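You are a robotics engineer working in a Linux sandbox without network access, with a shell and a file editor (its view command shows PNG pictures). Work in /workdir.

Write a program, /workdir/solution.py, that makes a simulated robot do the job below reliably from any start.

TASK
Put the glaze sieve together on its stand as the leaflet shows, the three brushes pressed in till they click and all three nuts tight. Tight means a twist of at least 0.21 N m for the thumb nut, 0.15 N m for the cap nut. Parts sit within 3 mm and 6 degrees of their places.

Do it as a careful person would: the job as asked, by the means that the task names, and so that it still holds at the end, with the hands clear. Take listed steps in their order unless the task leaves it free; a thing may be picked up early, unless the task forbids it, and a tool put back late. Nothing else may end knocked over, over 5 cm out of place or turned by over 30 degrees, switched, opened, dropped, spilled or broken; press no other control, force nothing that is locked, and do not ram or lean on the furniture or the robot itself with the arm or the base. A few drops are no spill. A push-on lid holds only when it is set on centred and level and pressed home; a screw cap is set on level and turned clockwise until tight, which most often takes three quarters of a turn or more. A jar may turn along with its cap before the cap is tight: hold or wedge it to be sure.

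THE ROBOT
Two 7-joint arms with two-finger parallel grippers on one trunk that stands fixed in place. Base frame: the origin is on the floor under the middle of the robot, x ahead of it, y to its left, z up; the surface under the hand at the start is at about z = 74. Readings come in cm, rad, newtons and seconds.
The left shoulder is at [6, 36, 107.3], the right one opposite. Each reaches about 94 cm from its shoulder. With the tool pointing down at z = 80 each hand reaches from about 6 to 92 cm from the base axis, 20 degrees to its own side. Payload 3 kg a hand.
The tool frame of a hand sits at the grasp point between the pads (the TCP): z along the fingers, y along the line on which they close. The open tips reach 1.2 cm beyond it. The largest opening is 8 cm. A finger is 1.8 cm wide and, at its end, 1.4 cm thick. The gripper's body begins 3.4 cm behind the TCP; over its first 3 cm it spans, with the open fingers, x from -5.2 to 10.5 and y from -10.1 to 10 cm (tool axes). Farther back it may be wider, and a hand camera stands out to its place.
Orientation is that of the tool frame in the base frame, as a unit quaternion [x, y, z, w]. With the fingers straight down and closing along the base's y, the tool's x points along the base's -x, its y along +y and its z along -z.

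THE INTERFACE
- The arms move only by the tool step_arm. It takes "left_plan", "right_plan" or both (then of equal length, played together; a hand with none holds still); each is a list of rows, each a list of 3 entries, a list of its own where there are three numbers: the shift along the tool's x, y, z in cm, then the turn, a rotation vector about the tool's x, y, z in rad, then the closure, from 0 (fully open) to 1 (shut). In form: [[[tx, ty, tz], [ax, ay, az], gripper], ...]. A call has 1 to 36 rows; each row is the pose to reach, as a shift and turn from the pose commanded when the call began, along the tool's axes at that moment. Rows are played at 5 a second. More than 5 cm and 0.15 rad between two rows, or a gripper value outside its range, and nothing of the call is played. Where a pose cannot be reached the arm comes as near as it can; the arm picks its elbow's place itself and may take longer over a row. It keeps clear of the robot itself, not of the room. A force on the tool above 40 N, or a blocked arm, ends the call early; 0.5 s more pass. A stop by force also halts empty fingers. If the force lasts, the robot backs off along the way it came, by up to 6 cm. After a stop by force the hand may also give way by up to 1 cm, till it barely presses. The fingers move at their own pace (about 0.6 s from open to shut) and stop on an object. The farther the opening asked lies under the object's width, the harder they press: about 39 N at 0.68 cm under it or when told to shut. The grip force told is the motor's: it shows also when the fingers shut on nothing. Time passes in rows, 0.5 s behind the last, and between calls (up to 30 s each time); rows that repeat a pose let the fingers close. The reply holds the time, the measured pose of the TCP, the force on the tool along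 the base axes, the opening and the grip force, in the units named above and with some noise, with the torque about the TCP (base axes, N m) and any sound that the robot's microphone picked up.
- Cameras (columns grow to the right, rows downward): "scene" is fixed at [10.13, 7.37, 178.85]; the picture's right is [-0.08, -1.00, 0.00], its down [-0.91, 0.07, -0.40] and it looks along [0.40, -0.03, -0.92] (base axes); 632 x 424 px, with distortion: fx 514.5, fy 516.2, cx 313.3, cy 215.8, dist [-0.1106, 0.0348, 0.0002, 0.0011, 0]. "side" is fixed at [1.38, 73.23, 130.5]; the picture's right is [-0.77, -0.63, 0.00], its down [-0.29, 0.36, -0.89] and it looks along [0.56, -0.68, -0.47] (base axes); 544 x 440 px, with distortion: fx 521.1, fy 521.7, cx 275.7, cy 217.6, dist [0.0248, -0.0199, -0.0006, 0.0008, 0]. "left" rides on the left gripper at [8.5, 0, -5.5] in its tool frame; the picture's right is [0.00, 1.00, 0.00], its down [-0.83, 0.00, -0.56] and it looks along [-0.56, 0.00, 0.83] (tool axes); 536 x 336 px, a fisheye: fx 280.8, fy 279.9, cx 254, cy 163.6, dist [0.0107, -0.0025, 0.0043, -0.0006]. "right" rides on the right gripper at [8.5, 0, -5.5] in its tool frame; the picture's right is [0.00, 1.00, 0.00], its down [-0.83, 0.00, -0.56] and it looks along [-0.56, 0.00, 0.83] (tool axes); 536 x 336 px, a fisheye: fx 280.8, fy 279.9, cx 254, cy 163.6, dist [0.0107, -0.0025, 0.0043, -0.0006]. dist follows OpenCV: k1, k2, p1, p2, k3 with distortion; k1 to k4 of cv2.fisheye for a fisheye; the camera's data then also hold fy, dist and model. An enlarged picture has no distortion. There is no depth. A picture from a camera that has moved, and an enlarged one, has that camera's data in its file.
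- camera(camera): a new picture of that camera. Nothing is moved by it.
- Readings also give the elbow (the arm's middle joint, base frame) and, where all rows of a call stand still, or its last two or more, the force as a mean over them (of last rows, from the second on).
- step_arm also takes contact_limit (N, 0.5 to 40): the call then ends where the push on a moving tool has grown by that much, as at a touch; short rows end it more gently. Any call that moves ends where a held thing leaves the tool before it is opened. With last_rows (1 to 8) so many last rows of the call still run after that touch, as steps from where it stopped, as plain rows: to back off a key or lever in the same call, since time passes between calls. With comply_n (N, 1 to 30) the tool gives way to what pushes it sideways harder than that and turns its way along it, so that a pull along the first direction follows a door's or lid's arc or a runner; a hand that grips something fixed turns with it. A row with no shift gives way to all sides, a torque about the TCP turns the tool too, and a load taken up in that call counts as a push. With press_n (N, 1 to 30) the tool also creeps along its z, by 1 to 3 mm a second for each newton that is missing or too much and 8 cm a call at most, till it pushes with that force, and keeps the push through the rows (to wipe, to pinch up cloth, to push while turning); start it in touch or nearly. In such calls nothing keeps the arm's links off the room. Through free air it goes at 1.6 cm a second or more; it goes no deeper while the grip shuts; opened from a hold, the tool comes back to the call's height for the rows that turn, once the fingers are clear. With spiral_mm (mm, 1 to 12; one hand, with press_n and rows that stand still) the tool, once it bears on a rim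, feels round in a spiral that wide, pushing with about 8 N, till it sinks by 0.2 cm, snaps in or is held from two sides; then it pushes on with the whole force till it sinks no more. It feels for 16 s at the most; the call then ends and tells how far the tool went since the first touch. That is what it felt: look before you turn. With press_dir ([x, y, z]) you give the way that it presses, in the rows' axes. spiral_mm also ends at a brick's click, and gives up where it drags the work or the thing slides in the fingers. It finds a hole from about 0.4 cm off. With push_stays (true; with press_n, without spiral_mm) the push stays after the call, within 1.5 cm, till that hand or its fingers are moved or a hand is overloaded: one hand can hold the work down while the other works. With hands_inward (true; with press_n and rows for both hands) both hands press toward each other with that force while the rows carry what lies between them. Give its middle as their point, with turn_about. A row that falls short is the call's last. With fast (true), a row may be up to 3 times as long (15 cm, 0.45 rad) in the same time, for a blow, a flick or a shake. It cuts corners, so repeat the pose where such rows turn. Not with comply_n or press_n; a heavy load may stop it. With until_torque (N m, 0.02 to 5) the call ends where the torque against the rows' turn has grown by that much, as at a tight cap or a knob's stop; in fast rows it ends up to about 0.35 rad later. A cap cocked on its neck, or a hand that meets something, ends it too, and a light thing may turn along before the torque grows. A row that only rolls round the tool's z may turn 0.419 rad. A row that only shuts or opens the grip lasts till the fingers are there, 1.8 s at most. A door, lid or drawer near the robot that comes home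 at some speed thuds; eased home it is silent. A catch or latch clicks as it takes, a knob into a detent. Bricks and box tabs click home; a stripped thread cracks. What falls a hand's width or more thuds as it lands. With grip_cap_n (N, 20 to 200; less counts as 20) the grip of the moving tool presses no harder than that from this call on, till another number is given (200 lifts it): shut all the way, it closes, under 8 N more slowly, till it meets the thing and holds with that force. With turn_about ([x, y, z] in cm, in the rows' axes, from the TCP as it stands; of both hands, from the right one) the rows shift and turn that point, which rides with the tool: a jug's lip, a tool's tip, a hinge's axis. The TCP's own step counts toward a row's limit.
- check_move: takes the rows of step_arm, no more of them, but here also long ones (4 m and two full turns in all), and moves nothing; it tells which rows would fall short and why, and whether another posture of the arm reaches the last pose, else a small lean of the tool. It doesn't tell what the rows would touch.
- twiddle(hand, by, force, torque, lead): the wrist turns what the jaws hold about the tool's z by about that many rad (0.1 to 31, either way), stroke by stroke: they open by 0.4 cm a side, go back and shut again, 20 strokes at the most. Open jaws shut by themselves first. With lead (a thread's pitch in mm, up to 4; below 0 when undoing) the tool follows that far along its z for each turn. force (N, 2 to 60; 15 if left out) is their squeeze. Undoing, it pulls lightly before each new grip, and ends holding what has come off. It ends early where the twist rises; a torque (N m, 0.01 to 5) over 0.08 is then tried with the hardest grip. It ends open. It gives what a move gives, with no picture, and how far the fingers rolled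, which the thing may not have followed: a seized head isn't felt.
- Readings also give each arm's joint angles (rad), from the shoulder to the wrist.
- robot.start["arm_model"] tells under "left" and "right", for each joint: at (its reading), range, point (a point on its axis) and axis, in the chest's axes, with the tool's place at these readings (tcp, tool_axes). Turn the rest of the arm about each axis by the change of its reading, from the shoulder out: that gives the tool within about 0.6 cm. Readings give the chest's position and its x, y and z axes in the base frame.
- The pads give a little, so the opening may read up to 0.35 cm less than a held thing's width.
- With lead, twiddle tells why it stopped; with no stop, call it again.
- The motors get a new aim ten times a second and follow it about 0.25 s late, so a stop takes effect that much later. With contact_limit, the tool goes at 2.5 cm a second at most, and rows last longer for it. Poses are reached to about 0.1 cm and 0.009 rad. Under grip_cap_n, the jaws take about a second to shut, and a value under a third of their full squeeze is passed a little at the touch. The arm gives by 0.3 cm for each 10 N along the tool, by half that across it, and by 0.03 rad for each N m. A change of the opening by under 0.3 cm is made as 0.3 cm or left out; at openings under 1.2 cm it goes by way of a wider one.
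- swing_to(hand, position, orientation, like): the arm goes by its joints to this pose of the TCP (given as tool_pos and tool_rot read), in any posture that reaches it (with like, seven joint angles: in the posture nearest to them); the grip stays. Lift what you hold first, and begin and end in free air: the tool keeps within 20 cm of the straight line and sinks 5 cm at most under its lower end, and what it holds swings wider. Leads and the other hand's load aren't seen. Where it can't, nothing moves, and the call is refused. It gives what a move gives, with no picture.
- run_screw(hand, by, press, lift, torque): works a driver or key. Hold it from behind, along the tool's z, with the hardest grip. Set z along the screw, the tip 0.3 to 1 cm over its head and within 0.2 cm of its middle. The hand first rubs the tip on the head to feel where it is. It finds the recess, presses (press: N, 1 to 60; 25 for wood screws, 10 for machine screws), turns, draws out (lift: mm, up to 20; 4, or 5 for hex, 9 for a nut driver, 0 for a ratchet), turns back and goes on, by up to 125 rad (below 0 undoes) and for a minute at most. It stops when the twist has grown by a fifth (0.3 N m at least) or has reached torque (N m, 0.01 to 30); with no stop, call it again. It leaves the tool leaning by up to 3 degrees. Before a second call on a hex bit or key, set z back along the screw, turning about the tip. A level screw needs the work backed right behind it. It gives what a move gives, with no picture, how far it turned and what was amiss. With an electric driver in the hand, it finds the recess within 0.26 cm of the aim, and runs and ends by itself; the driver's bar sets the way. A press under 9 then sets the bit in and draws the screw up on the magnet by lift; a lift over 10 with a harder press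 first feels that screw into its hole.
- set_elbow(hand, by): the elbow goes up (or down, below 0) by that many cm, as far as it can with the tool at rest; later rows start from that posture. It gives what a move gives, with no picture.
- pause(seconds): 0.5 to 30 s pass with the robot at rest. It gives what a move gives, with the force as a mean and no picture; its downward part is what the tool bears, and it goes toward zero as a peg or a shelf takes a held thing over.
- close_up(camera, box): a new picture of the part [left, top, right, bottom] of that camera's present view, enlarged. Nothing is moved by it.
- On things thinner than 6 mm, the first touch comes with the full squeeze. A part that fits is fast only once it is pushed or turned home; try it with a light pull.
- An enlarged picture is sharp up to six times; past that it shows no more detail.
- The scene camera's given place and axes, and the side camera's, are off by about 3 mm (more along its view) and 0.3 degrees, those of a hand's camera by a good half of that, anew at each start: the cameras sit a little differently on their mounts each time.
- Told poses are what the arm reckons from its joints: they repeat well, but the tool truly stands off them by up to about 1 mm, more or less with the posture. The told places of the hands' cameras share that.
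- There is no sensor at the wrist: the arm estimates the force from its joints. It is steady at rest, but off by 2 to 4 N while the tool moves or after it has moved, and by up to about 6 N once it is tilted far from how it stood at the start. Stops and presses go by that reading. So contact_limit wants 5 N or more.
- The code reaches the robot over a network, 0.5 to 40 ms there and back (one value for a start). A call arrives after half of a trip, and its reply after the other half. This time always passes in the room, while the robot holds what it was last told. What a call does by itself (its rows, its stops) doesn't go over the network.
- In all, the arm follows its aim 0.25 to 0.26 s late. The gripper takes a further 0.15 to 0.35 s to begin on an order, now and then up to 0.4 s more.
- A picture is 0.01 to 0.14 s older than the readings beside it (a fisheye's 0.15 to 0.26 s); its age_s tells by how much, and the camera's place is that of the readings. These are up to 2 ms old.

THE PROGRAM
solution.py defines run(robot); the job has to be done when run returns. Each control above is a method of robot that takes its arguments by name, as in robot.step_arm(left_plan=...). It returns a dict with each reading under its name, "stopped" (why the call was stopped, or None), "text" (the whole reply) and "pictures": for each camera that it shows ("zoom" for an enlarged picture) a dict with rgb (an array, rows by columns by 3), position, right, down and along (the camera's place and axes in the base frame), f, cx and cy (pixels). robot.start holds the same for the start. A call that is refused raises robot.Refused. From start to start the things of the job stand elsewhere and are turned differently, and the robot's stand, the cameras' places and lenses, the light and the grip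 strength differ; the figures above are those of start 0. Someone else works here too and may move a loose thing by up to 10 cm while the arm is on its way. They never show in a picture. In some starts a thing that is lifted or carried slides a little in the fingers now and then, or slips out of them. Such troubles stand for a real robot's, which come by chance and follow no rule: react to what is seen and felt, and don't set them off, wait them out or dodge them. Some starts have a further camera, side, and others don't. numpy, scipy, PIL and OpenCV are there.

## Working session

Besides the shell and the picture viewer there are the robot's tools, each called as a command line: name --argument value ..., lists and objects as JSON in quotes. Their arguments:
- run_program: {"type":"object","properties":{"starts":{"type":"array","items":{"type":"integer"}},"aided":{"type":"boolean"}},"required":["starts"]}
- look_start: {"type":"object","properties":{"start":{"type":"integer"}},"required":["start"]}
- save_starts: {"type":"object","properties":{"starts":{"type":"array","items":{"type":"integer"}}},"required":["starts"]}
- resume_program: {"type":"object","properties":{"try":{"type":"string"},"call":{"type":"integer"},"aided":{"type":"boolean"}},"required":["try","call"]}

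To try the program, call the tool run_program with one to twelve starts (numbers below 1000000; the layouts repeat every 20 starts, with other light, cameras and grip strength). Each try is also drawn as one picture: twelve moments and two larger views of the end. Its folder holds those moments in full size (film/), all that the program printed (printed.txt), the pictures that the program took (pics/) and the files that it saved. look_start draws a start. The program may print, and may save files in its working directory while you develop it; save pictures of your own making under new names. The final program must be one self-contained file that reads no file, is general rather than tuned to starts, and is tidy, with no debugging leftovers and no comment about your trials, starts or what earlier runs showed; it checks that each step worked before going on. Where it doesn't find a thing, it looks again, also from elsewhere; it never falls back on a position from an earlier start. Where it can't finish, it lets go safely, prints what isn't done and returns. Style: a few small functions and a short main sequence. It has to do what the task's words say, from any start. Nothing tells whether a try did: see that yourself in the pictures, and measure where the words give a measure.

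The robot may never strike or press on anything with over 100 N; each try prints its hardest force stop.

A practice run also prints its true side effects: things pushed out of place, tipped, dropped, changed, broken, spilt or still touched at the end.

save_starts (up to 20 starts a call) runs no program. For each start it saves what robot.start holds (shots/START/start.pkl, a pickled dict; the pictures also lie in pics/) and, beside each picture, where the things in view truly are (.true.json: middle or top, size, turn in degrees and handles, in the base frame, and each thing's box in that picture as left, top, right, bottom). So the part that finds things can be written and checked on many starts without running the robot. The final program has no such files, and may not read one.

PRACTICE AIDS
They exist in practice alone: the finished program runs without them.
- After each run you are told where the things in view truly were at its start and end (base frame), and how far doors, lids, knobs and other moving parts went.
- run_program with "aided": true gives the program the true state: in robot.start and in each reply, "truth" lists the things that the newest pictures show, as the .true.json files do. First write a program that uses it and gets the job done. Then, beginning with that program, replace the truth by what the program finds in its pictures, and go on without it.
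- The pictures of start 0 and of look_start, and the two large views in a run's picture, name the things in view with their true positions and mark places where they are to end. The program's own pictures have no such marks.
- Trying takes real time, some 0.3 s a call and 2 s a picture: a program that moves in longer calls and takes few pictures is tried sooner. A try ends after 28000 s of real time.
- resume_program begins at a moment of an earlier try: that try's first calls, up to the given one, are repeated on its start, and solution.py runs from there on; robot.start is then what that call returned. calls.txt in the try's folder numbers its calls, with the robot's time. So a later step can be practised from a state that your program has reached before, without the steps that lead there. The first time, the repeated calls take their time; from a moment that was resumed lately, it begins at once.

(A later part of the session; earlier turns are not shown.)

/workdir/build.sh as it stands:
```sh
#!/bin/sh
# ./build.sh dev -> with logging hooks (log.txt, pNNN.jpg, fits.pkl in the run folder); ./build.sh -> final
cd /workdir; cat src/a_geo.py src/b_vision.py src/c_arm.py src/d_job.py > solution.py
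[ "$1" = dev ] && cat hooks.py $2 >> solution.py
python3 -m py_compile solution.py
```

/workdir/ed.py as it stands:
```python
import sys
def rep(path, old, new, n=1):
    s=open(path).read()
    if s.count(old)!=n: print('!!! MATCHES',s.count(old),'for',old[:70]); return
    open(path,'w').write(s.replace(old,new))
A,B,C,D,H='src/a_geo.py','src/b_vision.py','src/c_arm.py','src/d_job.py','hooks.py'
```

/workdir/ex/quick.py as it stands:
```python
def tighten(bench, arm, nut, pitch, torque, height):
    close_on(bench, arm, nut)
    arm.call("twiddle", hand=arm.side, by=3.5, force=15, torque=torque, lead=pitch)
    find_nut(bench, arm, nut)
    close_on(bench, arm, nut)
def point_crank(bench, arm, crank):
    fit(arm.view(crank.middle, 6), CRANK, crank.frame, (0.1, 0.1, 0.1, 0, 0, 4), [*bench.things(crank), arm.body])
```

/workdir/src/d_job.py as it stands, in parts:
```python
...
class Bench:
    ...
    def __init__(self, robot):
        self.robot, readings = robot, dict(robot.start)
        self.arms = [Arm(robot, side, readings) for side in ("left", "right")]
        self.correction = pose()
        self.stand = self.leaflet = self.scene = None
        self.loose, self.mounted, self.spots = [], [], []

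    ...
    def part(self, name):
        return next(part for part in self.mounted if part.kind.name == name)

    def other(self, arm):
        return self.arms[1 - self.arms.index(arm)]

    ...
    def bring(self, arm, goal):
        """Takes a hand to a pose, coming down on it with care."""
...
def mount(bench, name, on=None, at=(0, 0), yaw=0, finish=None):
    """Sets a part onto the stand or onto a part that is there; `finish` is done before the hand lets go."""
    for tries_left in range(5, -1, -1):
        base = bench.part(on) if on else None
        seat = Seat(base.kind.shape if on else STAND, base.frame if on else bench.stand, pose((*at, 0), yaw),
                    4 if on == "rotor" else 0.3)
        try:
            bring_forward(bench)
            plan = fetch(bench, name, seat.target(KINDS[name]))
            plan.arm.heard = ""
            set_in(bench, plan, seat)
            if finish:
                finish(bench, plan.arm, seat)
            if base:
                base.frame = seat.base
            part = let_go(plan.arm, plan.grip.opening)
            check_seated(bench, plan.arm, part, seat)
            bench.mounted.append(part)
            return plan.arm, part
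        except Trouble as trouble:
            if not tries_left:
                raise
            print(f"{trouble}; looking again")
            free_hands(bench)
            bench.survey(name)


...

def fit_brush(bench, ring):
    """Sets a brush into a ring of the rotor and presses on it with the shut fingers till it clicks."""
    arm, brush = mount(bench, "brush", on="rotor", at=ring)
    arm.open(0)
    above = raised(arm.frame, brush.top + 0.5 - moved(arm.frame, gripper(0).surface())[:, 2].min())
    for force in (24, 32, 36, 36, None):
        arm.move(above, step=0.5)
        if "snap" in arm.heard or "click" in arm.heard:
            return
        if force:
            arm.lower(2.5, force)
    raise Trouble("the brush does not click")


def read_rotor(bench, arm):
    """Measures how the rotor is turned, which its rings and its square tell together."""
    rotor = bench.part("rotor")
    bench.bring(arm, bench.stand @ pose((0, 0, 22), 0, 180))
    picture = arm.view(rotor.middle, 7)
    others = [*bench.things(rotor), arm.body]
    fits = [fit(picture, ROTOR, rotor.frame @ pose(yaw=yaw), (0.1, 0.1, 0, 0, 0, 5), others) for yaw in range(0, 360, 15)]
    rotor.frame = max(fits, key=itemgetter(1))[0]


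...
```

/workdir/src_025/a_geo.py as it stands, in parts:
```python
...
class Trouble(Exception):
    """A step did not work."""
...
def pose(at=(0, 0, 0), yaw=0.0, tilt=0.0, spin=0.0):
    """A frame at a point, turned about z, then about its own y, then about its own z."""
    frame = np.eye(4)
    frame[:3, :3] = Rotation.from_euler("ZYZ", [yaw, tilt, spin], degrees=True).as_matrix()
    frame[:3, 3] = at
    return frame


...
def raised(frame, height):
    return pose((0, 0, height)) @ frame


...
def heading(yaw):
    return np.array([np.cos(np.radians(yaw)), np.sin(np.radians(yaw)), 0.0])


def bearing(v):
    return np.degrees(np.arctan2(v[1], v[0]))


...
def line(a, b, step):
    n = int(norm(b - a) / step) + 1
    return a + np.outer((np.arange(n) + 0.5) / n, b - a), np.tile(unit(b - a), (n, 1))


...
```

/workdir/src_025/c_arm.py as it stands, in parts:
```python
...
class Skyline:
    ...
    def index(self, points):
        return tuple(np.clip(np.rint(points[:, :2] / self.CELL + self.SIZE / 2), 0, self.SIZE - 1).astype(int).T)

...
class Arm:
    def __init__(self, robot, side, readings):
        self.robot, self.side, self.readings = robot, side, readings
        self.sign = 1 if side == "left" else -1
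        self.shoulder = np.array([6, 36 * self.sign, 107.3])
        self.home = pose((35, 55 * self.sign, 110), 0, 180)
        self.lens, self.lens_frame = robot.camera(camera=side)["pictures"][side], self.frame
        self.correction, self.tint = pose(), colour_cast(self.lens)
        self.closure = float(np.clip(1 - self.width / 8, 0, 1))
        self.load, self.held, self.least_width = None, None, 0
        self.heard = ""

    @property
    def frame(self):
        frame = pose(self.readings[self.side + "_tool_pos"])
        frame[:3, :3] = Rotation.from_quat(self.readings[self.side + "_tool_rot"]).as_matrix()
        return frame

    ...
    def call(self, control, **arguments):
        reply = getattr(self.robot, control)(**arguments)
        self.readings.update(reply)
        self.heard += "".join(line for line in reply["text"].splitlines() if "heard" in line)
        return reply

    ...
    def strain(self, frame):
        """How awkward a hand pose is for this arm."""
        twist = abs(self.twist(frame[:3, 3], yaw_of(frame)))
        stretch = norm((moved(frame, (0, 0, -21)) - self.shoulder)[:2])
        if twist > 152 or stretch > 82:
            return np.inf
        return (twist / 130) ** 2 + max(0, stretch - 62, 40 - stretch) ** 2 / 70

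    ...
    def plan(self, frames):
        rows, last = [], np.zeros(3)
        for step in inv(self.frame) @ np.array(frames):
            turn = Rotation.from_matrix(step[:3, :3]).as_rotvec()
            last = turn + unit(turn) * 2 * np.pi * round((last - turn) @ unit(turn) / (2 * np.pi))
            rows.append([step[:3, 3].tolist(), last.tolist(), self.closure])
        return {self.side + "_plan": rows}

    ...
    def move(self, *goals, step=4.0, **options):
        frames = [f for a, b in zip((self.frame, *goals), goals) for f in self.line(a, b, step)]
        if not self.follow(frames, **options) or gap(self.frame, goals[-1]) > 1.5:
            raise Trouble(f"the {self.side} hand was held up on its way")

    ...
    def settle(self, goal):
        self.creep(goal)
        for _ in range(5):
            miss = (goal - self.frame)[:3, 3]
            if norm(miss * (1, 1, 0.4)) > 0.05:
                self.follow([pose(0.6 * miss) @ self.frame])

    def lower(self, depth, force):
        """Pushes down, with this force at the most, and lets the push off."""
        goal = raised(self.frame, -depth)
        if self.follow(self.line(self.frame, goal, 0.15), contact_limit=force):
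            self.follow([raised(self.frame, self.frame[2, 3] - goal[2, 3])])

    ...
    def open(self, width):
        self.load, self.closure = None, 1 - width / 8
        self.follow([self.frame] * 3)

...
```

resume_program --try "027_start116" --call 187 --aided true

```text
start 116: the program ran to its end; ended at 265 s after 25 calls; force stops 0; side effects: sv rotor is still touched; picture: runs/028_start116/film.png
truly, at the start (base frame, cm): mesh screen middle [36.8, 13.1, 75.8], turned 1.0 degrees; brush rotor middle [33.0, -23.1, 78.9], turned 126.0 degrees; sieve hopper middle [57.1, 23.2, 77.0], turned 9.0 degrees; sieve bridge middle [67.4, -14.8, 74.6], turned 86.0 degrees; brass bush middle [56.1, -24.9, 75.1], turned -145.0 degrees; sieve crank middle [63.0, -33.8, 76.3], turned 60.0 degrees; sieve brush middle [57.4, -18.4, 75.7], turned -10.0 degrees; sieve brush middle [43.9, -41.6, 75.7], turned -79.0 degrees; sieve brush middle [43.0, -25.5, 75.7], turned 127.0 degrees; thumb nut middle [67.6, 3.3, 74.7], turned 141.0 degrees; thumb nut middle [32.0, 2.7, 74.7], turned -166.0 degrees; cap nut middle [48.6, -19.9, 74.9], turned -1.0 degrees; catch bowl middle [51.3, -3.1, 76.3], turned -6.0 degrees; leaflet middle [82.6, -8.0, 87.3], turned -93.0 degrees
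truly, at the end (base frame, cm): mesh screen middle [51.3, -3.0, 82.2], turned 15.0 degrees; brush rotor middle [51.6, -3.8, 87.1], turned -157.0 degrees; sieve hopper middle [57.1, 23.2, 77.0], turned 9.0 degrees; sieve bridge middle [67.4, -14.8, 74.6], turned 86.0 degrees; brass bush middle [56.1, -24.9, 75.1], turned -145.0 degrees; sieve crank middle [63.0, -33.8, 76.3], turned 60.0 degrees; sieve brush middle [48.0, -2.6, 82.7], turned 53.0 degrees; sieve brush middle [43.9, -41.6, 75.7], turned -79.0 degrees; sieve brush middle [52.6, -6.0, 82.6], turned 13.0 degrees; thumb nut middle [67.6, 3.3, 74.7], turned 141.0 degrees; thumb nut middle [32.0, 2.7, 74.7], turned -166.0 degrees; cap nut middle [48.6, -19.9, 74.9], turned -1.0 degrees; catch bowl middle [51.3, -3.1, 76.3], turned -6.0 degrees; leaflet middle [82.6, -8.0, 87.3], turned -93.0 degrees
real 167 s
```

```bash
cd /workdir && ls runs | tail -2; cat runs/028*/log.txt | cut -c1-400
```

```text
027_start116
028_start116
 140    0 start [52.69 -6.18 86.14] [0.6, -0.6, 1.2] [('creen', [51.4, -3.1, 82.2], 15.0, 0, [80.4, 84.0]), ('rotor', [51.7, -3.9, 87.1], -157.0, 0, [82.2, 91.9]), ('brush', [48.1, -2.7, 82.6], 53.0, 0, [81.0, 84.3]), ('brush', [52.7, -6.2, 82.8], 0.0, 0, [81.1, 84.4])]
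 141  245 d0.5 [52.74 -6.2  85.69] [0.3, -1.1, 2.2] [('creen', [51.4, -3.1, 82.2], 15.0, 0, [80.4, 84.0]), ('rotor', [51.8, -4.0, 87.1], -157.0, 3, [82.0, 92.1]), ('brush', [48.1, -2.7, 82.8], 53.0, 3, [81.0, 84.5]), ('brush', [52.7, -6.1, 82.7], 1.0, 3, [80.9, 84.4])]
 144  248 d0.7 [52.77 -6.17 85.64] [0.3, -1.8, 4.0] [('creen', [51.4, -3.1, 82.2], 15.0, 0, [80.4, 84.0]), ('rotor', [51.8, -4.1, 87.1], -157.0, 3, [82.0, 92.2]), ('brush', [48.1, -2.7, 82.8], 53.0, 3, [81.0, 84.6]), ('brush', [52.7, -6.1, 82.6], 1.0, 4, [80.8, 84.4])]
 147  250 d0.9 [52.76 -6.19 85.62] [0.9, -2.7, 6.9] [('creen', [51.4, -3.1, 82.2], 15.0, 0, [80.4, 84.0]), ('rotor', [51.8, -4.1, 87.1], -157.0, 4, [81.9, 92.2]), ('brush', [48.1, -2.7, 82.8], 53.0, 4, [81.0, 84.6]), ('brush', [52.7, -6.1, 82.6], 1.0, 4, [80.8, 84.4])]
 150  253 d1.2 [52.82 -6.15 85.55] [-1.4, -4.5, 12.1] [('creen', [51.4, -3.1, 82.2], 15.0, 0, [80.4, 84.0]), ('rotor', [51.8, -4.1, 87.1], -157.0, 4, [81.9, 92.2]), ('brush', [48.1, -2.6, 82.8], 53.0, 4, [81.0, 84.7]), ('brush', [52.7, -6.1, 82.6], 3.0, 6, [80.7, 84.4])]
 154  255 d1.5 [52.74 -6.16 85.53] [-2.7, -2.3, 21.0] [('creen', [51.4, -3.1, 82.2], 15.0, 0, [80.4, 84.0]), ('rotor', [51.8, -4.1, 87.1], -157.0, 4, [81.9, 92.2]), ('brush', [48.1, -2.6, 82.8], 53.0, 4, [81.0, 84.7]), ('brush', [52.6, -6.1, 82.6], 2.0, 6, [80.7, 84.4])]
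 160  259   step_arm 19 right {} [52.48, -5.56, 85.57] F [-4.2, -4.9, 20.1] w 0.0 ['heard: snap']
 161  259 in0.7 [52.48 -5.56 85.57] [-4.2, -4.9, 20.1] [('creen', [51.3, -3.0, 82.2], 15.0, 0, [80.4, 84.0]), ('rotor', [51.7, -4.0, 87.1], -158.0, 3, [81.9, 92.2]), ('brush', [48.0, -2.6, 82.8], 52.0, 3, [81.1, 84.6]), ('brush', [52.5, -6.1, 82.5], 13.0, 3, [80.7, 84.3])]
 167  263 in1.4 [52.15 -4.85 85.74] [-6.6, -4.6, 23.5] [('creen', [51.3, -3.0, 82.2], 15.0, 0, [80.4, 84.0]), ('rotor', [51.7, -3.8, 87.1], -157.0, 1, [82.1, 92.0]), ('brush', [48.0, -2.6, 82.7], 53.0, 1, [81.0, 84.4]), ('brush', [52.6, -6.0, 82.6], 13.0, 1, [80.9, 84.3])]
```

```bash
cd /workdir
python3 - <<'EOF'
from ed import *
s=open(D).read()
a=s.index('def fit_brush'); b=s.index('def read_rotor')
s=s[:a]+'''def fit_brush(bench, ring):
    """Sets a brush into a ring of the rotor and presses it in with the shut fingers till it clicks.

    They press on its inner side, and the hand backs the shaft: else the rotor tips and the screen takes the push.
    """
    placer, brush = mount(bench, "brush", on="rotor", at=ring)
    outward = bearing(brush.middle - bench.part("rotor").frame[:3, 3])
    above = pose(brush.frame[:3, 3] + (0, 0, 5.25), outward, 190)
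    arm = min(bench.arms, key=lambda arm: arm.strain(above) + 2 * (arm is not placer))
    arm.open(0)
    bench.bring(arm, above)
    for inward, force in ((1.15, 26), (1.3, 32), (1.45, 34), (1.0, 34), (1.6, 34)):
        if not bench.heard("snap", "click"):
            arm.settle(pose(-inward * heading(outward)) @ above)
            arm.lower(2.5, force)
            arm.move(raised(arm.frame, 0.6), above, step=0.5)
    if not bench.heard("snap", "click"):
        raise Trouble("the brush does not click")


'''+s[b:]
open(D,'w').write(s)
rep(D,'''            plan.arm.heard = ""
''','''            bench.sounds.clear()
''')
rep(D,'''        self.robot, readings = robot, dict(robot.start)
        self.arms = [Arm(robot, side, readings) for side in ("left", "right")]
''','''        self.robot, self.sounds, readings = robot, [], dict(robot.start)
        self.arms = [Arm(robot, side, readings, self.sounds) for side in ("left", "right")]
''')
rep(D,'''    def other(self, arm):''','''    def heard(self, *words):
        return any(word in sound for word in words for sound in self.sounds)

    def other(self, arm):''')
rep(C,'''    def __init__(self, robot, side, readings):
        self.robot, self.side, self.readings = robot, side, readings
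''','''    def __init__(self, robot, side, readings, sounds):
        self.robot, self.side, self.readings, self.sounds = robot, side, readings, sounds
''')
rep(C,'''        self.heard = ""
''','')
rep(C,'''        self.heard += "".join(line for line in reply["text"].splitlines() if "heard" in line)''','''        self.sounds += [line for line in reply["text"].splitlines() if line.startswith("heard")]''')
EOF
./build.sh dev ex/quick.py
```

```text
(no output)
```

run_program --starts '[116,114,104,100]' --aided true

```text
start 116: the program ran to its end; ended at 862 s after 542 calls; force stops 2, the hardest at 40 N; side effects: none; picture: runs/029_start116/film.png
truly, at the start (base frame, cm): mesh screen middle [36.8, 13.1, 75.8], turned 1.0 degrees; brush rotor middle [33.0, -23.1, 78.9], turned 126.0 degrees; sieve hopper middle [57.1, 23.2, 77.0], turned 9.0 degrees; sieve bridge middle [67.4, -14.8, 74.6], turned 86.0 degrees; brass bush middle [56.1, -24.9, 75.1], turned -145.0 degrees; sieve crank middle [63.0, -33.8, 76.3], turned 60.0 degrees; sieve brush middle [57.4, -18.4, 75.7], turned -10.0 degrees; sieve brush middle [43.9, -41.6, 75.7], turned -79.0 degrees; sieve brush middle [43.0, -25.5, 75.7], turned 127.0 degrees; thumb nut middle [67.6, 3.3, 74.7], turned 141.0 degrees; thumb nut middle [32.0, 2.7, 74.7], turned -166.0 degrees; cap nut middle [48.6, -19.9, 74.9], turned -1.0 degrees; catch bowl middle [51.3, -3.1, 76.3], turned -6.0 degrees; leaflet middle [82.6, -8.0, 87.3], turned -93.0 degrees
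truly, at the end (base frame, cm): mesh screen middle [51.3, -3.1, 82.2], turned 15.0 degrees; brush rotor middle [51.9, -3.7, 87.1], turned -133.0 degrees; sieve hopper middle [51.3, -3.2, 84.0], turned -4.0 degrees; sieve bridge middle [51.3, -3.0, 87.6], turned 84.0 degrees; brass bush middle [51.3, -3.1, 88.2], turned -112.0 degrees; sieve crank middle [49.6, -5.2, 91.7], turned -133.0 degrees; sieve brush middle [48.2, -4.1, 82.6], turned 88.0 degrees; sieve brush middle [52.1, 0.1, 82.6], turned -24.0 degrees; sieve brush middle [53.8, -5.4, 82.6], turned 40.0 degrees; thumb nut middle [52.3, 6.5, 89.7], turned -124.0 degrees; thumb nut middle [50.3, -12.8, 89.7], turned -3.0 degrees; cap nut middle [51.3, -3.2, 92.3], turned 10.0 degrees
Stopped: the right hand was held up on its way. Not done: cap nut.
real 713 s

start 114: the program ran to its end; ended at 886 s after 557 calls; force stops 5, the hardest at 40 N; side effects: none; picture: runs/029_start114/film.png
truly, at the start (base frame, cm): mesh screen middle [44.5, 14.5, 75.8], turned -178.0 degrees; brush rotor middle [59.9, -35.8, 78.9], turned -89.0 degrees; sieve hopper middle [66.1, 24.3, 77.0], turned -72.0 degrees; sieve bridge middle [68.3, -14.7, 74.6], turned -87.0 degrees; brass bush middle [41.8, -22.0, 75.1], turned 135.0 degrees; sieve crank middle [43.9, -39.0, 76.3], turned -46.0 degrees; sieve brush middle [41.6, -16.2, 75.7], turned 31.0 degrees; sieve brush middle [68.8, -31.0, 75.7], turned 61.0 degrees; sieve brush middle [41.1, -28.0, 75.7], turned 112.0 degrees; thumb nut middle [59.1, 10.1, 74.7], turned 8.0 degrees; thumb nut middle [32.5, -28.1, 74.7], turned 67.0 degrees; cap nut middle [34.1, -15.4, 74.9], turned 8.0 degrees; catch bowl middle [54.9, -9.2, 76.3],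 turned -9.0 degrees; leaflet middle [86.2, -14.1, 87.3], turned -102.0 degrees
truly, at the end (base frame, cm): mesh screen middle [54.9, -9.2, 82.2], turned 136.0 degrees; brush rotor middle [55.7, -8.9, 87.1], turned -73.0 degrees; sieve hopper middle [54.8, -9.2, 84.0], turned -118.0 degrees; sieve bridge middle [54.9, -9.2, 87.6], turned 81.0 degrees; brass bush middle [54.9, -9.2, 88.1], turned 128.0 degrees; sieve crank middle [55.8, -11.7, 91.7], turned -73.0 degrees; sieve brush middle [58.0, -8.2, 82.6], turned 26.0 degrees; sieve brush middle [54.1, -12.4, 82.6], turned -71.0 degrees; sieve brush middle [52.5, -6.9, 82.6], turned -158.0 degrees; thumb nut middle [56.4, 0.4, 89.7], turned 95.0 degrees; thumb nut middle [53.3, -18.8, 89.7], turned -121.0 degrees; cap nut middle [54.9, -9.2, 92.3], turned 161.0 degrees
The sieve is together.
real 762 s

start 104: the program ran to its end; ended at 682 s after 567 calls; force stops 4, the hardest at 48 N; side effects: none; picture: runs/029_start104/film.png
truly, at the start (base frame, cm): mesh screen middle [63.2, 14.9, 75.8], turned 180.0 degrees; brush rotor middle [61.3, -38.4, 78.9], turned -45.0 degrees; sieve hopper middle [79.4, 4.9, 77.0], turned -104.0 degrees; sieve bridge middle [73.9, -40.4, 74.6], turned -87.0 degrees; brass bush middle [45.7, -51.1, 75.1], turned 153.0 degrees; sieve crank middle [46.7, -5.9, 76.3], turned -96.0 degrees; sieve brush middle [45.2, -22.5, 75.7], turned 6.0 degrees; sieve brush middle [53.1, -21.2, 75.7], turned 98.0 degrees; sieve brush middle [79.1, -23.8, 75.7], turned 178.0 degrees; thumb nut middle [74.0, -22.1, 74.7], turned -140.0 degrees; thumb nut middle [81.6, -8.0, 74.7], turned -87.0 degrees; cap nut middle [49.0, 12.1, 74.9], turned -9.0 degrees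; catch bowl middle [63.8, -13.4, 76.3], turned -12.0 degrees
truly, at the end (base frame, cm): mesh screen middle [63.8, -13.3, 82.2], turned -174.0 degrees; brush rotor middle [64.3, -12.6, 87.1], turned -36.0 degrees; sieve hopper middle [63.8, -13.3, 84.0], turned -93.0 degrees; sieve bridge middle [63.8, -13.4, 87.6], turned -102.0 degrees; brass bush middle [63.8, -13.3, 88.1], turned -158.0 degrees; sieve crank middle [46.7, -5.9, 76.3], turned -96.0 degrees; sieve brush middle [60.5, -12.9, 82.6], turned 123.0 degrees; sieve brush middle [65.7, -10.6, 82.6], turned 139.0 degrees; sieve brush middle [65.1, -16.3, 82.6], turned 134.0 degrees; thumb nut middle [65.9, -3.9, 89.7], turned -41.0 degrees; thumb nut middle [81.6, -8.0, 74.7], turned -87.0 degrees; cap nut middle [49.0, 12.1, 74.9], turned -9.0 degrees
no hand can get at the thumb nut; looking again
no hand can get at the thumb nut; looking again
no hand can get at the thumb nut; looking again
no hand can get at the thumb nut; looking again
no hand can get at the thumb nut; looking again
Stopped: no hand can get at the thumb nut. Not done: right thumb nut, crank, cap nut.
real 677 s

start 100: the program ran to its end; ended at 234 s after 178 calls; force stops 0; side effects: none; picture: runs/029_start100/film.png
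truly, at the start (base frame, cm): mesh screen middle [35.0, 27.5, 75.8], turned 96.0 degrees; brush rotor middle [45.6, -13.3, 78.9], turned -34.0 degrees; sieve hopper middle [54.1, 34.0, 77.0], turned -86.0 degrees; sieve bridge middle [73.4, -25.4, 74.6], turned 150.0 degrees; brass bush middle [50.0, -30.1, 75.1], turned 29.0 degrees; sieve crank middle [68.9, 4.3, 76.3], turned -107.0 degrees; sieve brush middle [62.5, 11.1, 75.7], turned -116.0 degrees; sieve brush middle [65.8, -7.2, 75.7], turned -179.0 degrees; sieve brush middle [57.0, -12.2, 75.7], turned 117.0 degrees; thumb nut middle [59.9, 21.5, 74.7], turned -22.0 degrees; thumb nut middle [38.2, 9.0, 74.7], turned -146.0 degrees; cap nut middle [36.2, 2.5, 74.9], turned -9.0 degrees; leaflet middle [82.9, 11.7, 87.3], turned -85.0 degrees; catch bowl middle [50.6, 8.0, 76.3], turned 6.0 degrees
truly, at the end (base frame, cm): mesh screen middle [50.6, 8.0, 82.2], turned 52.0 degrees; brush rotor middle [50.9, 8.7, 87.1], turned -25.0 degrees; sieve hopper middle [54.1, 34.0, 77.0], turned -86.0 degrees; sieve bridge middle [73.4, -25.4, 74.6], turned 150.0 degrees; brass bush middle [50.0, -30.1, 75.1], turned 29.0 degrees; sieve crank middle [68.9, 4.3, 76.3], turned -107.0 degrees; sieve brush middle [51.9, 10.9, 82.8], turned -31.0 degrees; sieve brush middle [65.8, -7.2, 75.7], turned -179.0 degrees; sieve brush middle [57.0, -12.2, 75.7], turned 117.0 degrees; thumb nut middle [59.9, 21.5, 74.7], turned -22.0 degrees; thumb nut middle [38.2, 9.0, 74.7], turned -146.0 degrees; cap nut middle [36.2, 2.5, 74.9], turned -9.0 degrees
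Stopped: the brush does not click. Not done: brush 1, brush 2, brush 3, hopper, bridge, bush, left thumb nut, right thumb nut, crank, cap nut.
real 246 s
```

```bash
cd /workdir; for s in 100 116 114 104; do echo == $s; W=260 ./lg 029 $s "MOUNT brush" 500 | grep "'cl': \(26\|32\|34\)\|TROUBLE\|passed its\|REFUSED\|blocked\|out of reach\|hardest" | sed 's/(right hand): //; s/(left hand): //; s/step_arm //' | cut -c1-190; done; tail -4 runs/029_start116/log.txt | cut -c1-300
```

```text
== 100
 204 196 157 left {'cl': 26} [51.62, 9.91, 85.72] F [0.0, -0.1, 1.7] w 0.0 ['row 12 CONTACT
 212 203 163 left {'cl': 32} [51.5, 9.74, 85.81] F [0.2, 0.0, 2.9] w 0.0 ['row 12 CONTACT
 220 209 166 left {'cl': 34} [51.47, 9.61, 85.9] F [1.4, 1.4, 4.6] w 0.0 ['row 12 CONTACT
 228 215 169 left {'cl': 34} [51.75, 9.96, 85.68] F [0.3, 1.7, 5.5] w 0.0 ['row 15 CONTACT
 239 223 174 left {'cl': 34} [51.6, 9.41, 85.93] F [-0.1, 1.1, 4.0] w 0.0 ['row 14 CONTACT
 241 224 fit_brush TROUBLE the brush does not click
== 116
 203 201 151 right {'cl': 26} [49.29, -2.7, 85.71] F [-0.2, -0.3, -1.4] w 1.01 ['row 14 the force on the tool passed its limit at 40 N (the readings are from after th']
 207 207 154 right {'cl': 32} [49.35, -2.83, 85.75] F [0.6, -0.4, 1.8] w 0.0 ['row 12 the force on the tool passed its limit at 40 N (the readings are from after th']
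 213 212 157 right {'cl': 34} [49.44, -2.83, 85.79] F [-0.2, -0.4, 4.5] w 0.0 ['row 14 CONTACT
 220 219 160 right {'cl': 34} [48.96, -2.81, 85.58] F [0.5, 0.0, 3.9] w 0.02 ['heard: snap', 'row 16 CONTACT
 270 290 202 left {'cl': 26} [51.84, -5.3, 85.73] F [0.0, -0.4, 5.0] w 0.0 ['row 14 CONTACT
 277 297 205 left {'cl': 32} [51.92, -5.36, 85.69] F [0.7, 0.3, 3.6] w 0.0 ['row 16 CONTACT
 284 304 209 left {'cl': 34} [51.93, -5.34, 85.71] F [0.5, -1.0, 3.1] w 0.0 ['row 17 CONTACT
 290 310 212 left {'cl': 34} [51.86, -5.47, 85.58] F [-0.3, 0.1, 4.3] w 0.0 ['heard: snap', 'row 16 CONTACT
 343 376 249 right {'cl': 26} [53.15, -1.68, 85.69] F [1.4, -1.0, 1.2] w 0.0 ['row 13 CONTACT
 349 382 252 right {'cl': 32} [53.12, -1.77, 85.84] F [1.3, -0.3, 0.9] w 0.0 ['row 15 CONTACT
 356 389 255 right {'cl': 34} [53.13, -1.6, 85.69] F [0.6, -0.4, 1.2] w 0.0 ['row 16 CONTACT
 362 395 258 right {'cl': 34} [53.17, -1.51, 85.57] F [-0.5, -2.0, 3.7] w 0.0 ['heard: snap', 'row 16 CONTACT
 709 850 538 right {} [37.1, -39.14, 108.42] F [0.9, -1.6, -0.4] w 3.38 ['right hand out of reach, approached as far as the arm can: row 10 (row 10: joint 2, 4 at its end (1 is at the ']
== 114
 214 208 157 right {'cl': 26} [56.28, -7.61, 85.74] F [0.2, -1.3, 3.6] w 0.0 ['row 13 CONTACT
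 220 214 160 right {'cl': 32} [56.43, -7.46, 85.59] F [1.2, -0.6, 2.1] w 0.0 ['heard: snap', 'row 16 the force on the tool passed its limit at 40 N (the readings are from after th']
 263 268 196 right {'cl': 26} [52.76, -8.8, 85.74] F [0.7, -1.4, 0.3] w 0.99 ['row 10 the force on the tool passed its limit at 40 N (the readings are from after th']
 269 274 199 right {'cl': 32} [52.89, -8.8, 85.79] F [-0.1, -1.0, 3.3] w 0.0 ['row 14 CONTACT
 275 280 202 right {'cl': 34} [53.09, -8.95, 85.83] F [0.1, -1.8, 1.9] w 0.0 ['row 12 the force on the tool passed its limit at 40 N (the readings are from after th']
 284 289 208 right {'cl': 34} [52.6, -8.79, 85.59] F [-1.8, -1.8, 4.1] w 0.0 ['heard: snap', 'row 15 CONTACT
 327 345 244 right {'cl': 26} [55.68, -11.35, 85.74] F [1.7, -2.1, 0.5] w 0.0 ['row 12 CONTACT
 336 354 252 right {'cl': 32} [55.51, -11.2, 85.78] F [1.0, -1.4, 1.4] w 0.99 ['row 13 the force on the tool passed its limit at 40 N (the readings are from after th']
 342 360 256 right {'cl': 34} [55.5, -11.05, 85.8] F [-0.1, -1.7, 2.5] w 0.0 ['row 12 the force on the tool passed its limit at 40 N (the readings are from after th']
 349 367 259 right {'cl': 34} [55.72, -11.53, 85.59] F [0.3, -2.1, 3.5] w 0.0 ['heard: snap', 'row 17 CONTACT
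== 104
 206 207 164 right {'cl': 26} [65.21, -11.77, 85.74] F [1.1, 0.6, 3.8] w 0.0 ['row 13 CONTACT
 212 213 167 right {'cl': 32} [65.18, -11.88, 85.76] F [1.0, -0.4, 1.5] w 0.0 ['row 16 CONTACT
 223 223 175 right {'cl': 34} [65.27, -11.8, 85.71] F [0.2, -2.0, 4.6] w 0.0 ['row 17 CONTACT
 229 230 179 right {'cl': 34} [65.33, -11.72, 85.6] F [1.3, -1.4, 1.2] w 0.0 ['heard: snap', 'row 15 the force on the tool passed its limit at 48 N (the readings are from after th']
 277 284 220 right {'cl': 26} [61.79, -12.98, 85.82] F [-1.5, -0.2, 2.8] w 0.0 ['row 11 CONTACT
 283 290 223 right {'cl': 32} [61.91, -13.01, 85.89] F [1.5, -0.4, -0.7] w 0.0 ['row 13 CONTACT
 289 296 226 right {'cl': 34} [62.19, -13.05, 85.93] F [-1.5, 0.9, 2.5] w 0.0 ['row 14 the force on the tool passed its limit at 40 N (the readings are from after th']
 296 304 230 right {'cl': 34} [61.57, -12.87, 85.6] F [-1.7, 0.0, 4.3] w 0.02 ['heard: snap', 'row 17 CONTACT
 345 364 275 right {'cl': 26} [64.71, -15.58, 85.79] F [0.5, -0.7, 2.5] w 0.0 ['row 13 CONTACT
 352 372 281 right {'cl': 32} [64.5, -15.34, 85.82] F [0.6, 1.1, 1.0] w 0.67 ['row 11 the force on the tool passed its limit at 40 N (the readings are from after th']
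 360 378 284 right {'cl': 34} [64.5, -15.22, 85.86] F [-0.7, -1.8, 3.8] w 0.02 ['row 15 the force on the tool passed its limit at 40 N (the readings are from after th']
 367 385 287 right {'cl': 34} [64.62, -15.61, 85.6] F [-1.2, -1.8, 2.8] w 0.02 ['heard: snap', 'row 17 CONTACT
 697  825 check_seated ok
 706  843    fit find_nut p096 CAP 0.69 [51.34 -3.24 91.2 ] y12.2 t0.0 d [ 0.07  0.12 -0.2 ] ERR [ 0.05 -0.03 -0.25] y10 t0
 709  850   step_arm 538 right {} [37.1, -39.14, 108.42] F [0.9, -1.6, -0.4] w 3.38 ['right hand out of reach, approached as far as the arm can: row 10 (row 10: joint 2, 4 at its end (1 is at the ']
 713  861 free_hands ok
```

```bash
cd /workdir && python3 - <<'EOF'
from ed import *
s=open(D).read()
a=s.index('def fit_brush'); b=s.index('def read_rotor')
s=s[:a]+'''def fit_brush(bench, ring):
    """Sets a brush into a ring of the rotor and presses it in with the shut fingers till it clicks.

    The upright hand backs the shaft meanwhile: else the rotor tips and the screen takes the push.
    """
    placer, brush = mount(bench, "brush", on="rotor", at=ring)
    outward = bearing(brush.middle - bench.part("rotor").frame[:3, 3])
    above = pose(brush.frame[:3, 3] + (0, 0, 5.25), outward, 190)
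    arm = min(bench.arms, key=lambda arm: arm.strain(above) + 2 * (arm is not placer))
    arm.open(0)
    bench.bring(arm, above)
    for inward, force in ((0.25, 22), (0.4, 28), (0.1, 32), (0.55, 32), (0.25, 34)):
        if not bench.heard("snap", "click"):
            arm.settle(pose(above[:3, 3] - inward * heading(outward), outward, 180))
            arm.lower(2.5, force)
            arm.move(raised(arm.frame, 0.6), above, step=0.5)
    if not bench.heard("snap", "click"):
        raise Trouble("the brush does not click")


'''+s[b:]
open(D,'w').write(s)
EOF
echo "STEPS=STEPS[:5]" > ex/five.py; ./build.sh dev ex/five.py
```

```text
(no output)
```

run_program --starts '[116,114,104,100,101,103]' --aided true

```text
start 116: the program ran to its end; ended at 375 s after 253 calls; force stops 0; side effects: none; picture: runs/030_start116/film.png
truly, at the start (base frame, cm): mesh screen middle [36.8, 13.1, 75.8], turned 1.0 degrees; brush rotor middle [33.0, -23.1, 78.9], turned 126.0 degrees; sieve hopper middle [57.1, 23.2, 77.0], turned 9.0 degrees; sieve bridge middle [67.4, -14.8, 74.6], turned 86.0 degrees; brass bush middle [56.1, -24.9, 75.1], turned -145.0 degrees; sieve crank middle [63.0, -33.8, 76.3], turned 60.0 degrees; sieve brush middle [57.4, -18.4, 75.7], turned -10.0 degrees; sieve brush middle [43.9, -41.6, 75.7], turned -79.0 degrees; sieve brush middle [43.0, -25.5, 75.7], turned 127.0 degrees; thumb nut middle [67.6, 3.3, 74.7], turned 141.0 degrees; thumb nut middle [32.0, 2.7, 74.7], turned -166.0 degrees; cap nut middle [48.6, -19.9, 74.9], turned -1.0 degrees; catch bowl middle [51.3, -3.1, 76.3], turned -6.0 degrees; leaflet middle [82.6, -8.0, 87.3], turned -93.0 degrees
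truly, at the end (base frame, cm): mesh screen middle [51.3, -3.1, 82.2], turned 15.0 degrees; brush rotor middle [51.5, -3.9, 87.1], turned -164.0 degrees; sieve hopper middle [57.1, 23.2, 77.0], turned 9.0 degrees; sieve bridge middle [67.4, -14.8, 74.6], turned 86.0 degrees; brass bush middle [56.1, -24.9, 75.1], turned -145.0 degrees; sieve crank middle [63.0, -33.8, 76.3], turned 60.0 degrees; sieve brush middle [48.1, -2.4, 82.6], turned 44.0 degrees; sieve brush middle [53.6, -0.7, 82.6], turned -52.0 degrees; sieve brush middle [52.2, -6.3, 82.6], turned -1.0 degrees; thumb nut middle [67.6, 3.3, 74.7], turned 141.0 degrees; thumb nut middle [32.0, 2.7, 74.7], turned -166.0 degrees; cap nut middle [48.6, -19.9, 74.9], turned -1.0 degrees
The sieve is together.
real 396 s

start 114: the program ran to its end; ended at 400 s after 306 calls; force stops 1, the hardest at 40 N; side effects: none; picture: runs/030_start114/film.png
truly, at the start (base frame, cm): mesh screen middle [44.5, 14.5, 75.8], turned -178.0 degrees; brush rotor middle [59.9, -35.8, 78.9], turned -89.0 degrees; sieve hopper middle [66.1, 24.3, 77.0], turned -72.0 degrees; sieve bridge middle [68.3, -14.7, 74.6], turned -87.0 degrees; brass bush middle [41.8, -22.0, 75.1], turned 135.0 degrees; sieve crank middle [43.9, -39.0, 76.3], turned -46.0 degrees; sieve brush middle [41.6, -16.2, 75.7], turned 31.0 degrees; sieve brush middle [68.8, -31.0, 75.7], turned 61.0 degrees; sieve brush middle [41.1, -28.0, 75.7], turned 112.0 degrees; thumb nut middle [59.1, 10.1, 74.7], turned 8.0 degrees; thumb nut middle [32.5, -28.1, 74.7], turned 67.0 degrees; cap nut middle [34.1, -15.4, 74.9], turned 8.0 degrees; catch bowl middle [54.9, -9.2, 76.3], turned -9.0 degrees; leaflet middle [86.2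, -14.1, 87.3], turned -102.0 degrees
truly, at the end (base frame, cm): mesh screen middle [54.9, -9.1, 82.2], turned 131.0 degrees; brush rotor middle [55.4, -8.4, 87.1], turned -39.0 degrees; sieve hopper middle [66.1, 24.3, 77.0], turned -72.0 degrees; sieve bridge middle [68.3, -14.7, 74.6], turned -87.0 degrees; brass bush middle [41.8, -22.0, 75.1], turned 135.0 degrees; sieve crank middle [43.9, -39.0, 76.3], turned -46.0 degrees; sieve brush middle [57.0, -6.5, 82.6], turned 61.0 degrees; sieve brush middle [56.0, -12.2, 82.6], turned -39.0 degrees; sieve brush middle [51.6, -8.5, 82.6], turned -128.0 degrees; thumb nut middle [59.1, 10.1, 74.7], turned 8.0 degrees; thumb nut middle [32.5, -28.1, 74.7], turned 67.0 degrees; cap nut middle [34.1, -15.4, 74.9], turned 8.0 degrees
the screen slipped out of the fingers; looking again
The sieve is together.
real 418 s

start 104: the program ran to its end; ended at 944 s after 713 calls; force stops 0; side effects: none; picture: runs/030_start104/film.png
truly, at the start (base frame, cm): mesh screen middle [63.2, 14.9, 75.8], turned 180.0 degrees; brush rotor middle [61.3, -38.4, 78.9], turned -45.0 degrees; sieve hopper middle [79.4, 4.9, 77.0], turned -104.0 degrees; sieve bridge middle [73.9, -40.4, 74.6], turned -87.0 degrees; brass bush middle [45.7, -51.1, 75.1], turned 153.0 degrees; sieve crank middle [46.7, -5.9, 76.3], turned -96.0 degrees; sieve brush middle [45.2, -22.5, 75.7], turned 6.0 degrees; sieve brush middle [53.1, -21.2, 75.7], turned 98.0 degrees; sieve brush middle [79.1, -23.8, 75.7], turned 178.0 degrees; thumb nut middle [74.0, -22.1, 74.7], turned -140.0 degrees; thumb nut middle [81.6, -8.0, 74.7], turned -87.0 degrees; cap nut middle [49.0, 12.1, 74.9], turned -9.0 degrees; catch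 bowl middle [63.8, -13.4, 76.3], turned -12.0 degrees
truly, at the end (base frame, cm): mesh screen middle [63.9, -13.4, 82.2], turned -172.0 degrees; brush rotor middle [64.6, -12.9, 87.1], turned -53.0 degrees; sieve hopper middle [79.4, 4.9, 77.0], turned -104.0 degrees; sieve bridge middle [73.9, -40.4, 74.6], turned -87.0 degrees; brass bush middle [45.7, -51.1, 75.1], turned 153.0 degrees; sieve crank middle [46.7, -5.9, 76.3], turned -96.0 degrees; sieve brush middle [60.9, -12.1, 82.6], turned 117.0 degrees; sieve brush middle [66.6, -11.4, 82.6], turned 125.0 degrees; sieve brush middle [54.7, 4.5, 75.7], turned -157.0 degrees; thumb nut middle [74.0, -22.1, 74.7], turned -140.0 degrees; thumb nut middle [81.6, -8.0, 74.7], turned -87.0 degrees; cap nut middle [49.0, 12.1, 74.9], turned -9.0 degrees
the brush does not sit in its place; looking again
the right hand was held up on its way; looking again
the right hand was held up on its way; looking again
the right hand was held up on its way; looking again
the right hand was held up on its way; looking again
Stopped: the right hand was held up on its way. Not done: brush 2, brush 3.
real 783 s

start 100: the program ran to its end; ended at 375 s after 285 calls; force stops 0; side effects: none; picture: runs/030_start100/film.png
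truly, at the start (base frame, cm): mesh screen middle [35.0, 27.5, 75.8], turned 96.0 degrees; brush rotor middle [45.6, -13.3, 78.9], turned -34.0 degrees; sieve hopper middle [54.1, 34.0, 77.0], turned -86.0 degrees; sieve bridge middle [73.4, -25.4, 74.6], turned 150.0 degrees; brass bush middle [50.0, -30.1, 75.1], turned 29.0 degrees; sieve crank middle [68.9, 4.3, 76.3], turned -107.0 degrees; sieve brush middle [62.5, 11.1, 75.7], turned -116.0 degrees; sieve brush middle [65.8, -7.2, 75.7], turned -179.0 degrees; sieve brush middle [57.0, -12.2, 75.7], turned 117.0 degrees; thumb nut middle [59.9, 21.5, 74.7], turned -22.0 degrees; thumb nut middle [38.2, 9.0, 74.7], turned -146.0 degrees; cap nut middle [36.2, 2.5, 74.9], turned -9.0 degrees; leaflet middle [82.9, 11.7, 87.3], turned -85.0 degrees; catch bowl middle [50.6, 8.0, 76.3], turned 6.0 degrees
truly, at the end (base frame, cm): mesh screen middle [50.6, 8.1, 82.2], turned 97.0 degrees; brush rotor middle [50.9, 8.9, 87.1], turned -24.0 degrees; sieve hopper middle [54.1, 34.0, 77.0], turned -86.0 degrees; sieve bridge middle [73.4, -25.4, 74.6], turned 150.0 degrees; brass bush middle [50.0, -30.1, 75.1], turned 29.0 degrees; sieve crank middle [68.9, 4.3, 76.3], turned -107.0 degrees; sieve brush middle [51.9, 11.1, 82.6], turned -29.0 degrees; sieve brush middle [52.5, 5.4, 82.6], turned -4.0 degrees; sieve brush middle [47.3, 7.8, 82.6], turned -125.0 degrees; thumb nut middle [59.9, 21.5, 74.7], turned -22.0 degrees; thumb nut middle [38.2, 9.0, 74.7], turned -146.0 degrees; cap nut middle [36.2, 2.5, 74.9], turned -9.0 degrees
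the screen slipped out of the fingers; looking again
The sieve is together.
real 393 s

start 101: the program ran to its end; ended at 364 s after 247 calls; force stops 0; side effects: none; picture: runs/030_start101/film.png
truly, at the start (base frame, cm): mesh screen middle [41.5, 29.8, 75.8], turned 82.0 degrees; brush rotor middle [60.8, -11.9, 78.9], turned 157.0 degrees; sieve hopper middle [60.6, 36.4, 77.0], turned -115.0 degrees; sieve bridge middle [75.3, -15.0, 74.6], turned -74.0 degrees; brass bush middle [73.9, 3.0, 75.1], turned -21.0 degrees; sieve crank middle [71.0, 15.5, 76.3], turned 81.0 degrees; sieve brush middle [46.9, -15.7, 75.7], turned 107.0 degrees; sieve brush middle [41.6, 14.5, 75.7], turned 77.0 degrees; sieve brush middle [59.2, -22.8, 75.7], turned 106.0 degrees; thumb nut middle [36.6, 6.5, 74.7], turned -140.0 degrees; thumb nut middle [45.3, -22.7, 74.7], turned 30.0 degrees; cap nut middle [47.0, 17.4, 74.9], turned 130.0 degrees; catch bowl middle [56.2, 7.2, 76.3], turned 7.0 degrees; leaflet middle [87.4, 19.5, 87.3], turned -84.0 degrees
truly, at the end (base frame, cm): mesh screen middle [56.2, 7.3, 82.2], turned 88.0 degrees; brush rotor middle [56.7, 6.7, 87.1], turned -146.0 degrees; sieve hopper middle [60.6, 36.4, 77.0], turned -115.0 degrees; sieve bridge middle [75.3, -15.0, 74.6], turned -74.0 degrees; brass bush middle [73.9, 3.0, 75.1], turned -21.0 degrees; sieve crank middle [71.0, 15.5, 76.3], turned 81.0 degrees; sieve brush middle [52.9, 7.1, 82.6], turned -137.0 degrees; sieve brush middle [57.6, 10.3, 82.6], turned -166.0 degrees; sieve brush middle [58.1, 4.6, 82.6], turned -10.0 degrees; thumb nut middle [36.6, 6.5, 74.7], turned -140.0 degrees; thumb nut middle [45.3, -22.7, 74.7], turned 30.0 degrees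; cap nut middle [47.0, 17.4, 74.9], turned 130.0 degrees
The sieve is together.
real 363 s

start 103: the program ran to its end; ended at 375 s after 252 calls; force stops 0; side effects: none; picture: runs/030_start103/film.png
truly, at the start (base frame, cm): mesh screen middle [47.4, 21.7, 75.8], turned 177.0 degrees; brush rotor middle [35.3, -29.8, 78.9], turned -66.0 degrees; sieve hopper middle [64.8, 14.8, 77.0], turned -106.0 degrees; sieve bridge middle [49.6, -39.6, 74.6], turned -92.0 degrees; brass bush middle [41.5, -41.8, 75.1], turned 61.0 degrees; sieve crank middle [62.7, -19.7, 76.3], turned 52.0 degrees; sieve brush middle [41.9, -3.9, 75.7], turned 15.0 degrees; sieve brush middle [37.0, -8.4, 75.7], turned 79.0 degrees; sieve brush middle [58.7, -32.1, 75.7], turned -149.0 degrees; thumb nut middle [67.0, -10.0, 74.7], turned 107.0 degrees; thumb nut middle [43.2, 4.7, 74.7], turned 90.0 degrees; cap nut middle [31.8, -0.1, 74.9], turned -104.0 degrees; catch bowl middle [52.6, -5.3, 76.3], turned -6.0 degrees; leaflet middle [84.6, -10.3, 87.3], turned -95.0 degrees
truly, at the end (base frame, cm): mesh screen middle [52.6, -5.4, 82.2], turned 171.0 degrees; brush rotor middle [53.1, -4.7, 87.1], turned -36.0 degrees; sieve hopper middle [64.8, 14.8, 77.0], turned -106.0 degrees; sieve bridge middle [49.6, -39.6, 74.6], turned -92.0 degrees; brass bush middle [41.5, -41.8, 75.1], turned 61.0 degrees; sieve crank middle [62.7, -19.7, 76.3], turned 52.0 degrees; sieve brush middle [54.5, -2.7, 82.6], turned -71.0 degrees; sieve brush middle [49.3, -5.0, 82.6], turned -155.0 degrees; sieve brush middle [53.9, -8.4, 82.6], turned 94.0 degrees; thumb nut middle [67.0, -10.0, 74.7], turned 107.0 degrees; thumb nut middle [43.2, 4.7, 74.7],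 turned 90.0 degrees; cap nut middle [31.8, -0.1, 74.9], turned -104.0 degrees
The sieve is together.
real 393 s
```

```bash
cd /workdir; for s in 100 116 114 104 101 103; do echo == $s; W=260 ./lg 030 $s "" 500 | grep "'cl': \(2.\|3.\)\|TROUBLE\|passed its\|REFUSED\|blocked\|out of reach\|hardest" | sed 's/(right hand): //; s/(left hand): //; s/step_arm //' | cut -c1-160; done
```

```text
== 100
 126 81 set_in TROUBLE the screen slipped out of the fingers
 298 241 206 left {'cl': 22} [51.76, 10.89, 85.48] F [0.2, 0.7, 1.9] w 0.0 ['heard: snap', 'row 12 CONTACT
 344 305 243 right {'cl': 22} [47.61, 7.71, 85.5] F [-0.4, 2.4, 2.4] w 0.0 ['heard: snap', 'row 13 CONTACT
 388 362 280 right {'cl': 22} [52.45, 5.56, 85.51] F [0.8, 1.5, 4.2] w 0.0 ['heard: snap', 'row 13 CONTACT
== 116
 297 245 170 right {'cl': 22} [48.32, -2.73, 85.53] F [-1.3, -0.2, 3.5] w 0.0 ['heard: snap', 'row 12 CONTACT
 343 306 214 right {'cl': 22} [52.4, -6.02, 85.52] F [2.3, -1.1, 1.2] w 0.0 ['heard: snap', 'row 13 CONTACT
 390 364 249 right {'cl': 22} [53.49, -0.71, 85.49] F [1.3, -1.4, 2.4] w 0.0 ['heard: snap', 'row 13 CONTACT
== 114
 139 89 set_in TROUBLE the screen slipped out of the fingers
 140 90 76 right {} [44.43, 14.48, 78.86] F [1.5, -1.2, -0.3] w 0.38 ['row 1 the force on the tool passed its limit at 40 N (the readings are from after the']
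 320 269 216 right {'cl': 22} [56.83, -6.77, 85.5] F [1.8, -1.3, 2.4] w 0.0 ['heard: snap', 'row 14 CONTACT
 368 326 257 right {'cl': 22} [51.91, -8.68, 85.49] F [-0.1, -1.8, 3.8] w 0.0 ['heard: snap', 'row 13 CONTACT
 413 389 302 right {'cl': 22} [56.06, -12.03, 85.5] F [0.0, -3.3, 3.6] w 0.0 ['heard: snap', 'row 14 CONTACT
== 104
 247 219 180 right {'cl': 22} [65.92, -11.21, 85.51] F [-0.6, 0.2, 2.6] w 0.0 ['heard: snap', 'row 14 CONTACT
 295 268 check_seated TROUBLE the brush does not sit in its place
 394 393 set_in TROUBLE the right hand was held up on its way
 486 523 set_in TROUBLE the right hand was held up on its way
 575 654 set_in TROUBLE the right hand was held up on its way
 673 786 set_in TROUBLE the right hand was held up on its way
 770 921 set_in TROUBLE the right hand was held up on its way
 770 921 fit_brush TROUBLE the right hand was held up on its way
== 101
 263 230 166 left {'cl': 22} [57.53, 10.03, 85.49] F [2.0, -0.7, 1.4] w 0.0 ['heard: snap', 'row 13 CONTACT
 313 295 205 right {'cl': 22} [53.19, 6.94, 85.53] F [-0.8, 1.2, 1.8] w 0.0 ['heard: snap', 'row 13 CONTACT
 356 350 242 right {'cl': 22} [58.17, 4.85, 85.5] F [0.6, 0.2, 3.2] w 0.0 ['heard: snap', 'row 14 CONTACT
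== 103
 293 247 167 right {'cl': 22} [54.53, -2.84, 85.46] F [1.5, 2.5, 2.1] w 0.0 ['heard: snap', 'row 14 CONTACT
 341 304 207 right {'cl': 22} [49.62, -5.12, 85.48] F [0.1, -0.6, 0.8] w 0.0 ['heard: snap', 'row 13 CONTACT
 388 364 248 right {'cl': 22} [53.92, -8.07, 85.49] F [0.2, -0.7, 1.3] w 0.0 ['heard: snap', 'row 12 CONTACT
```

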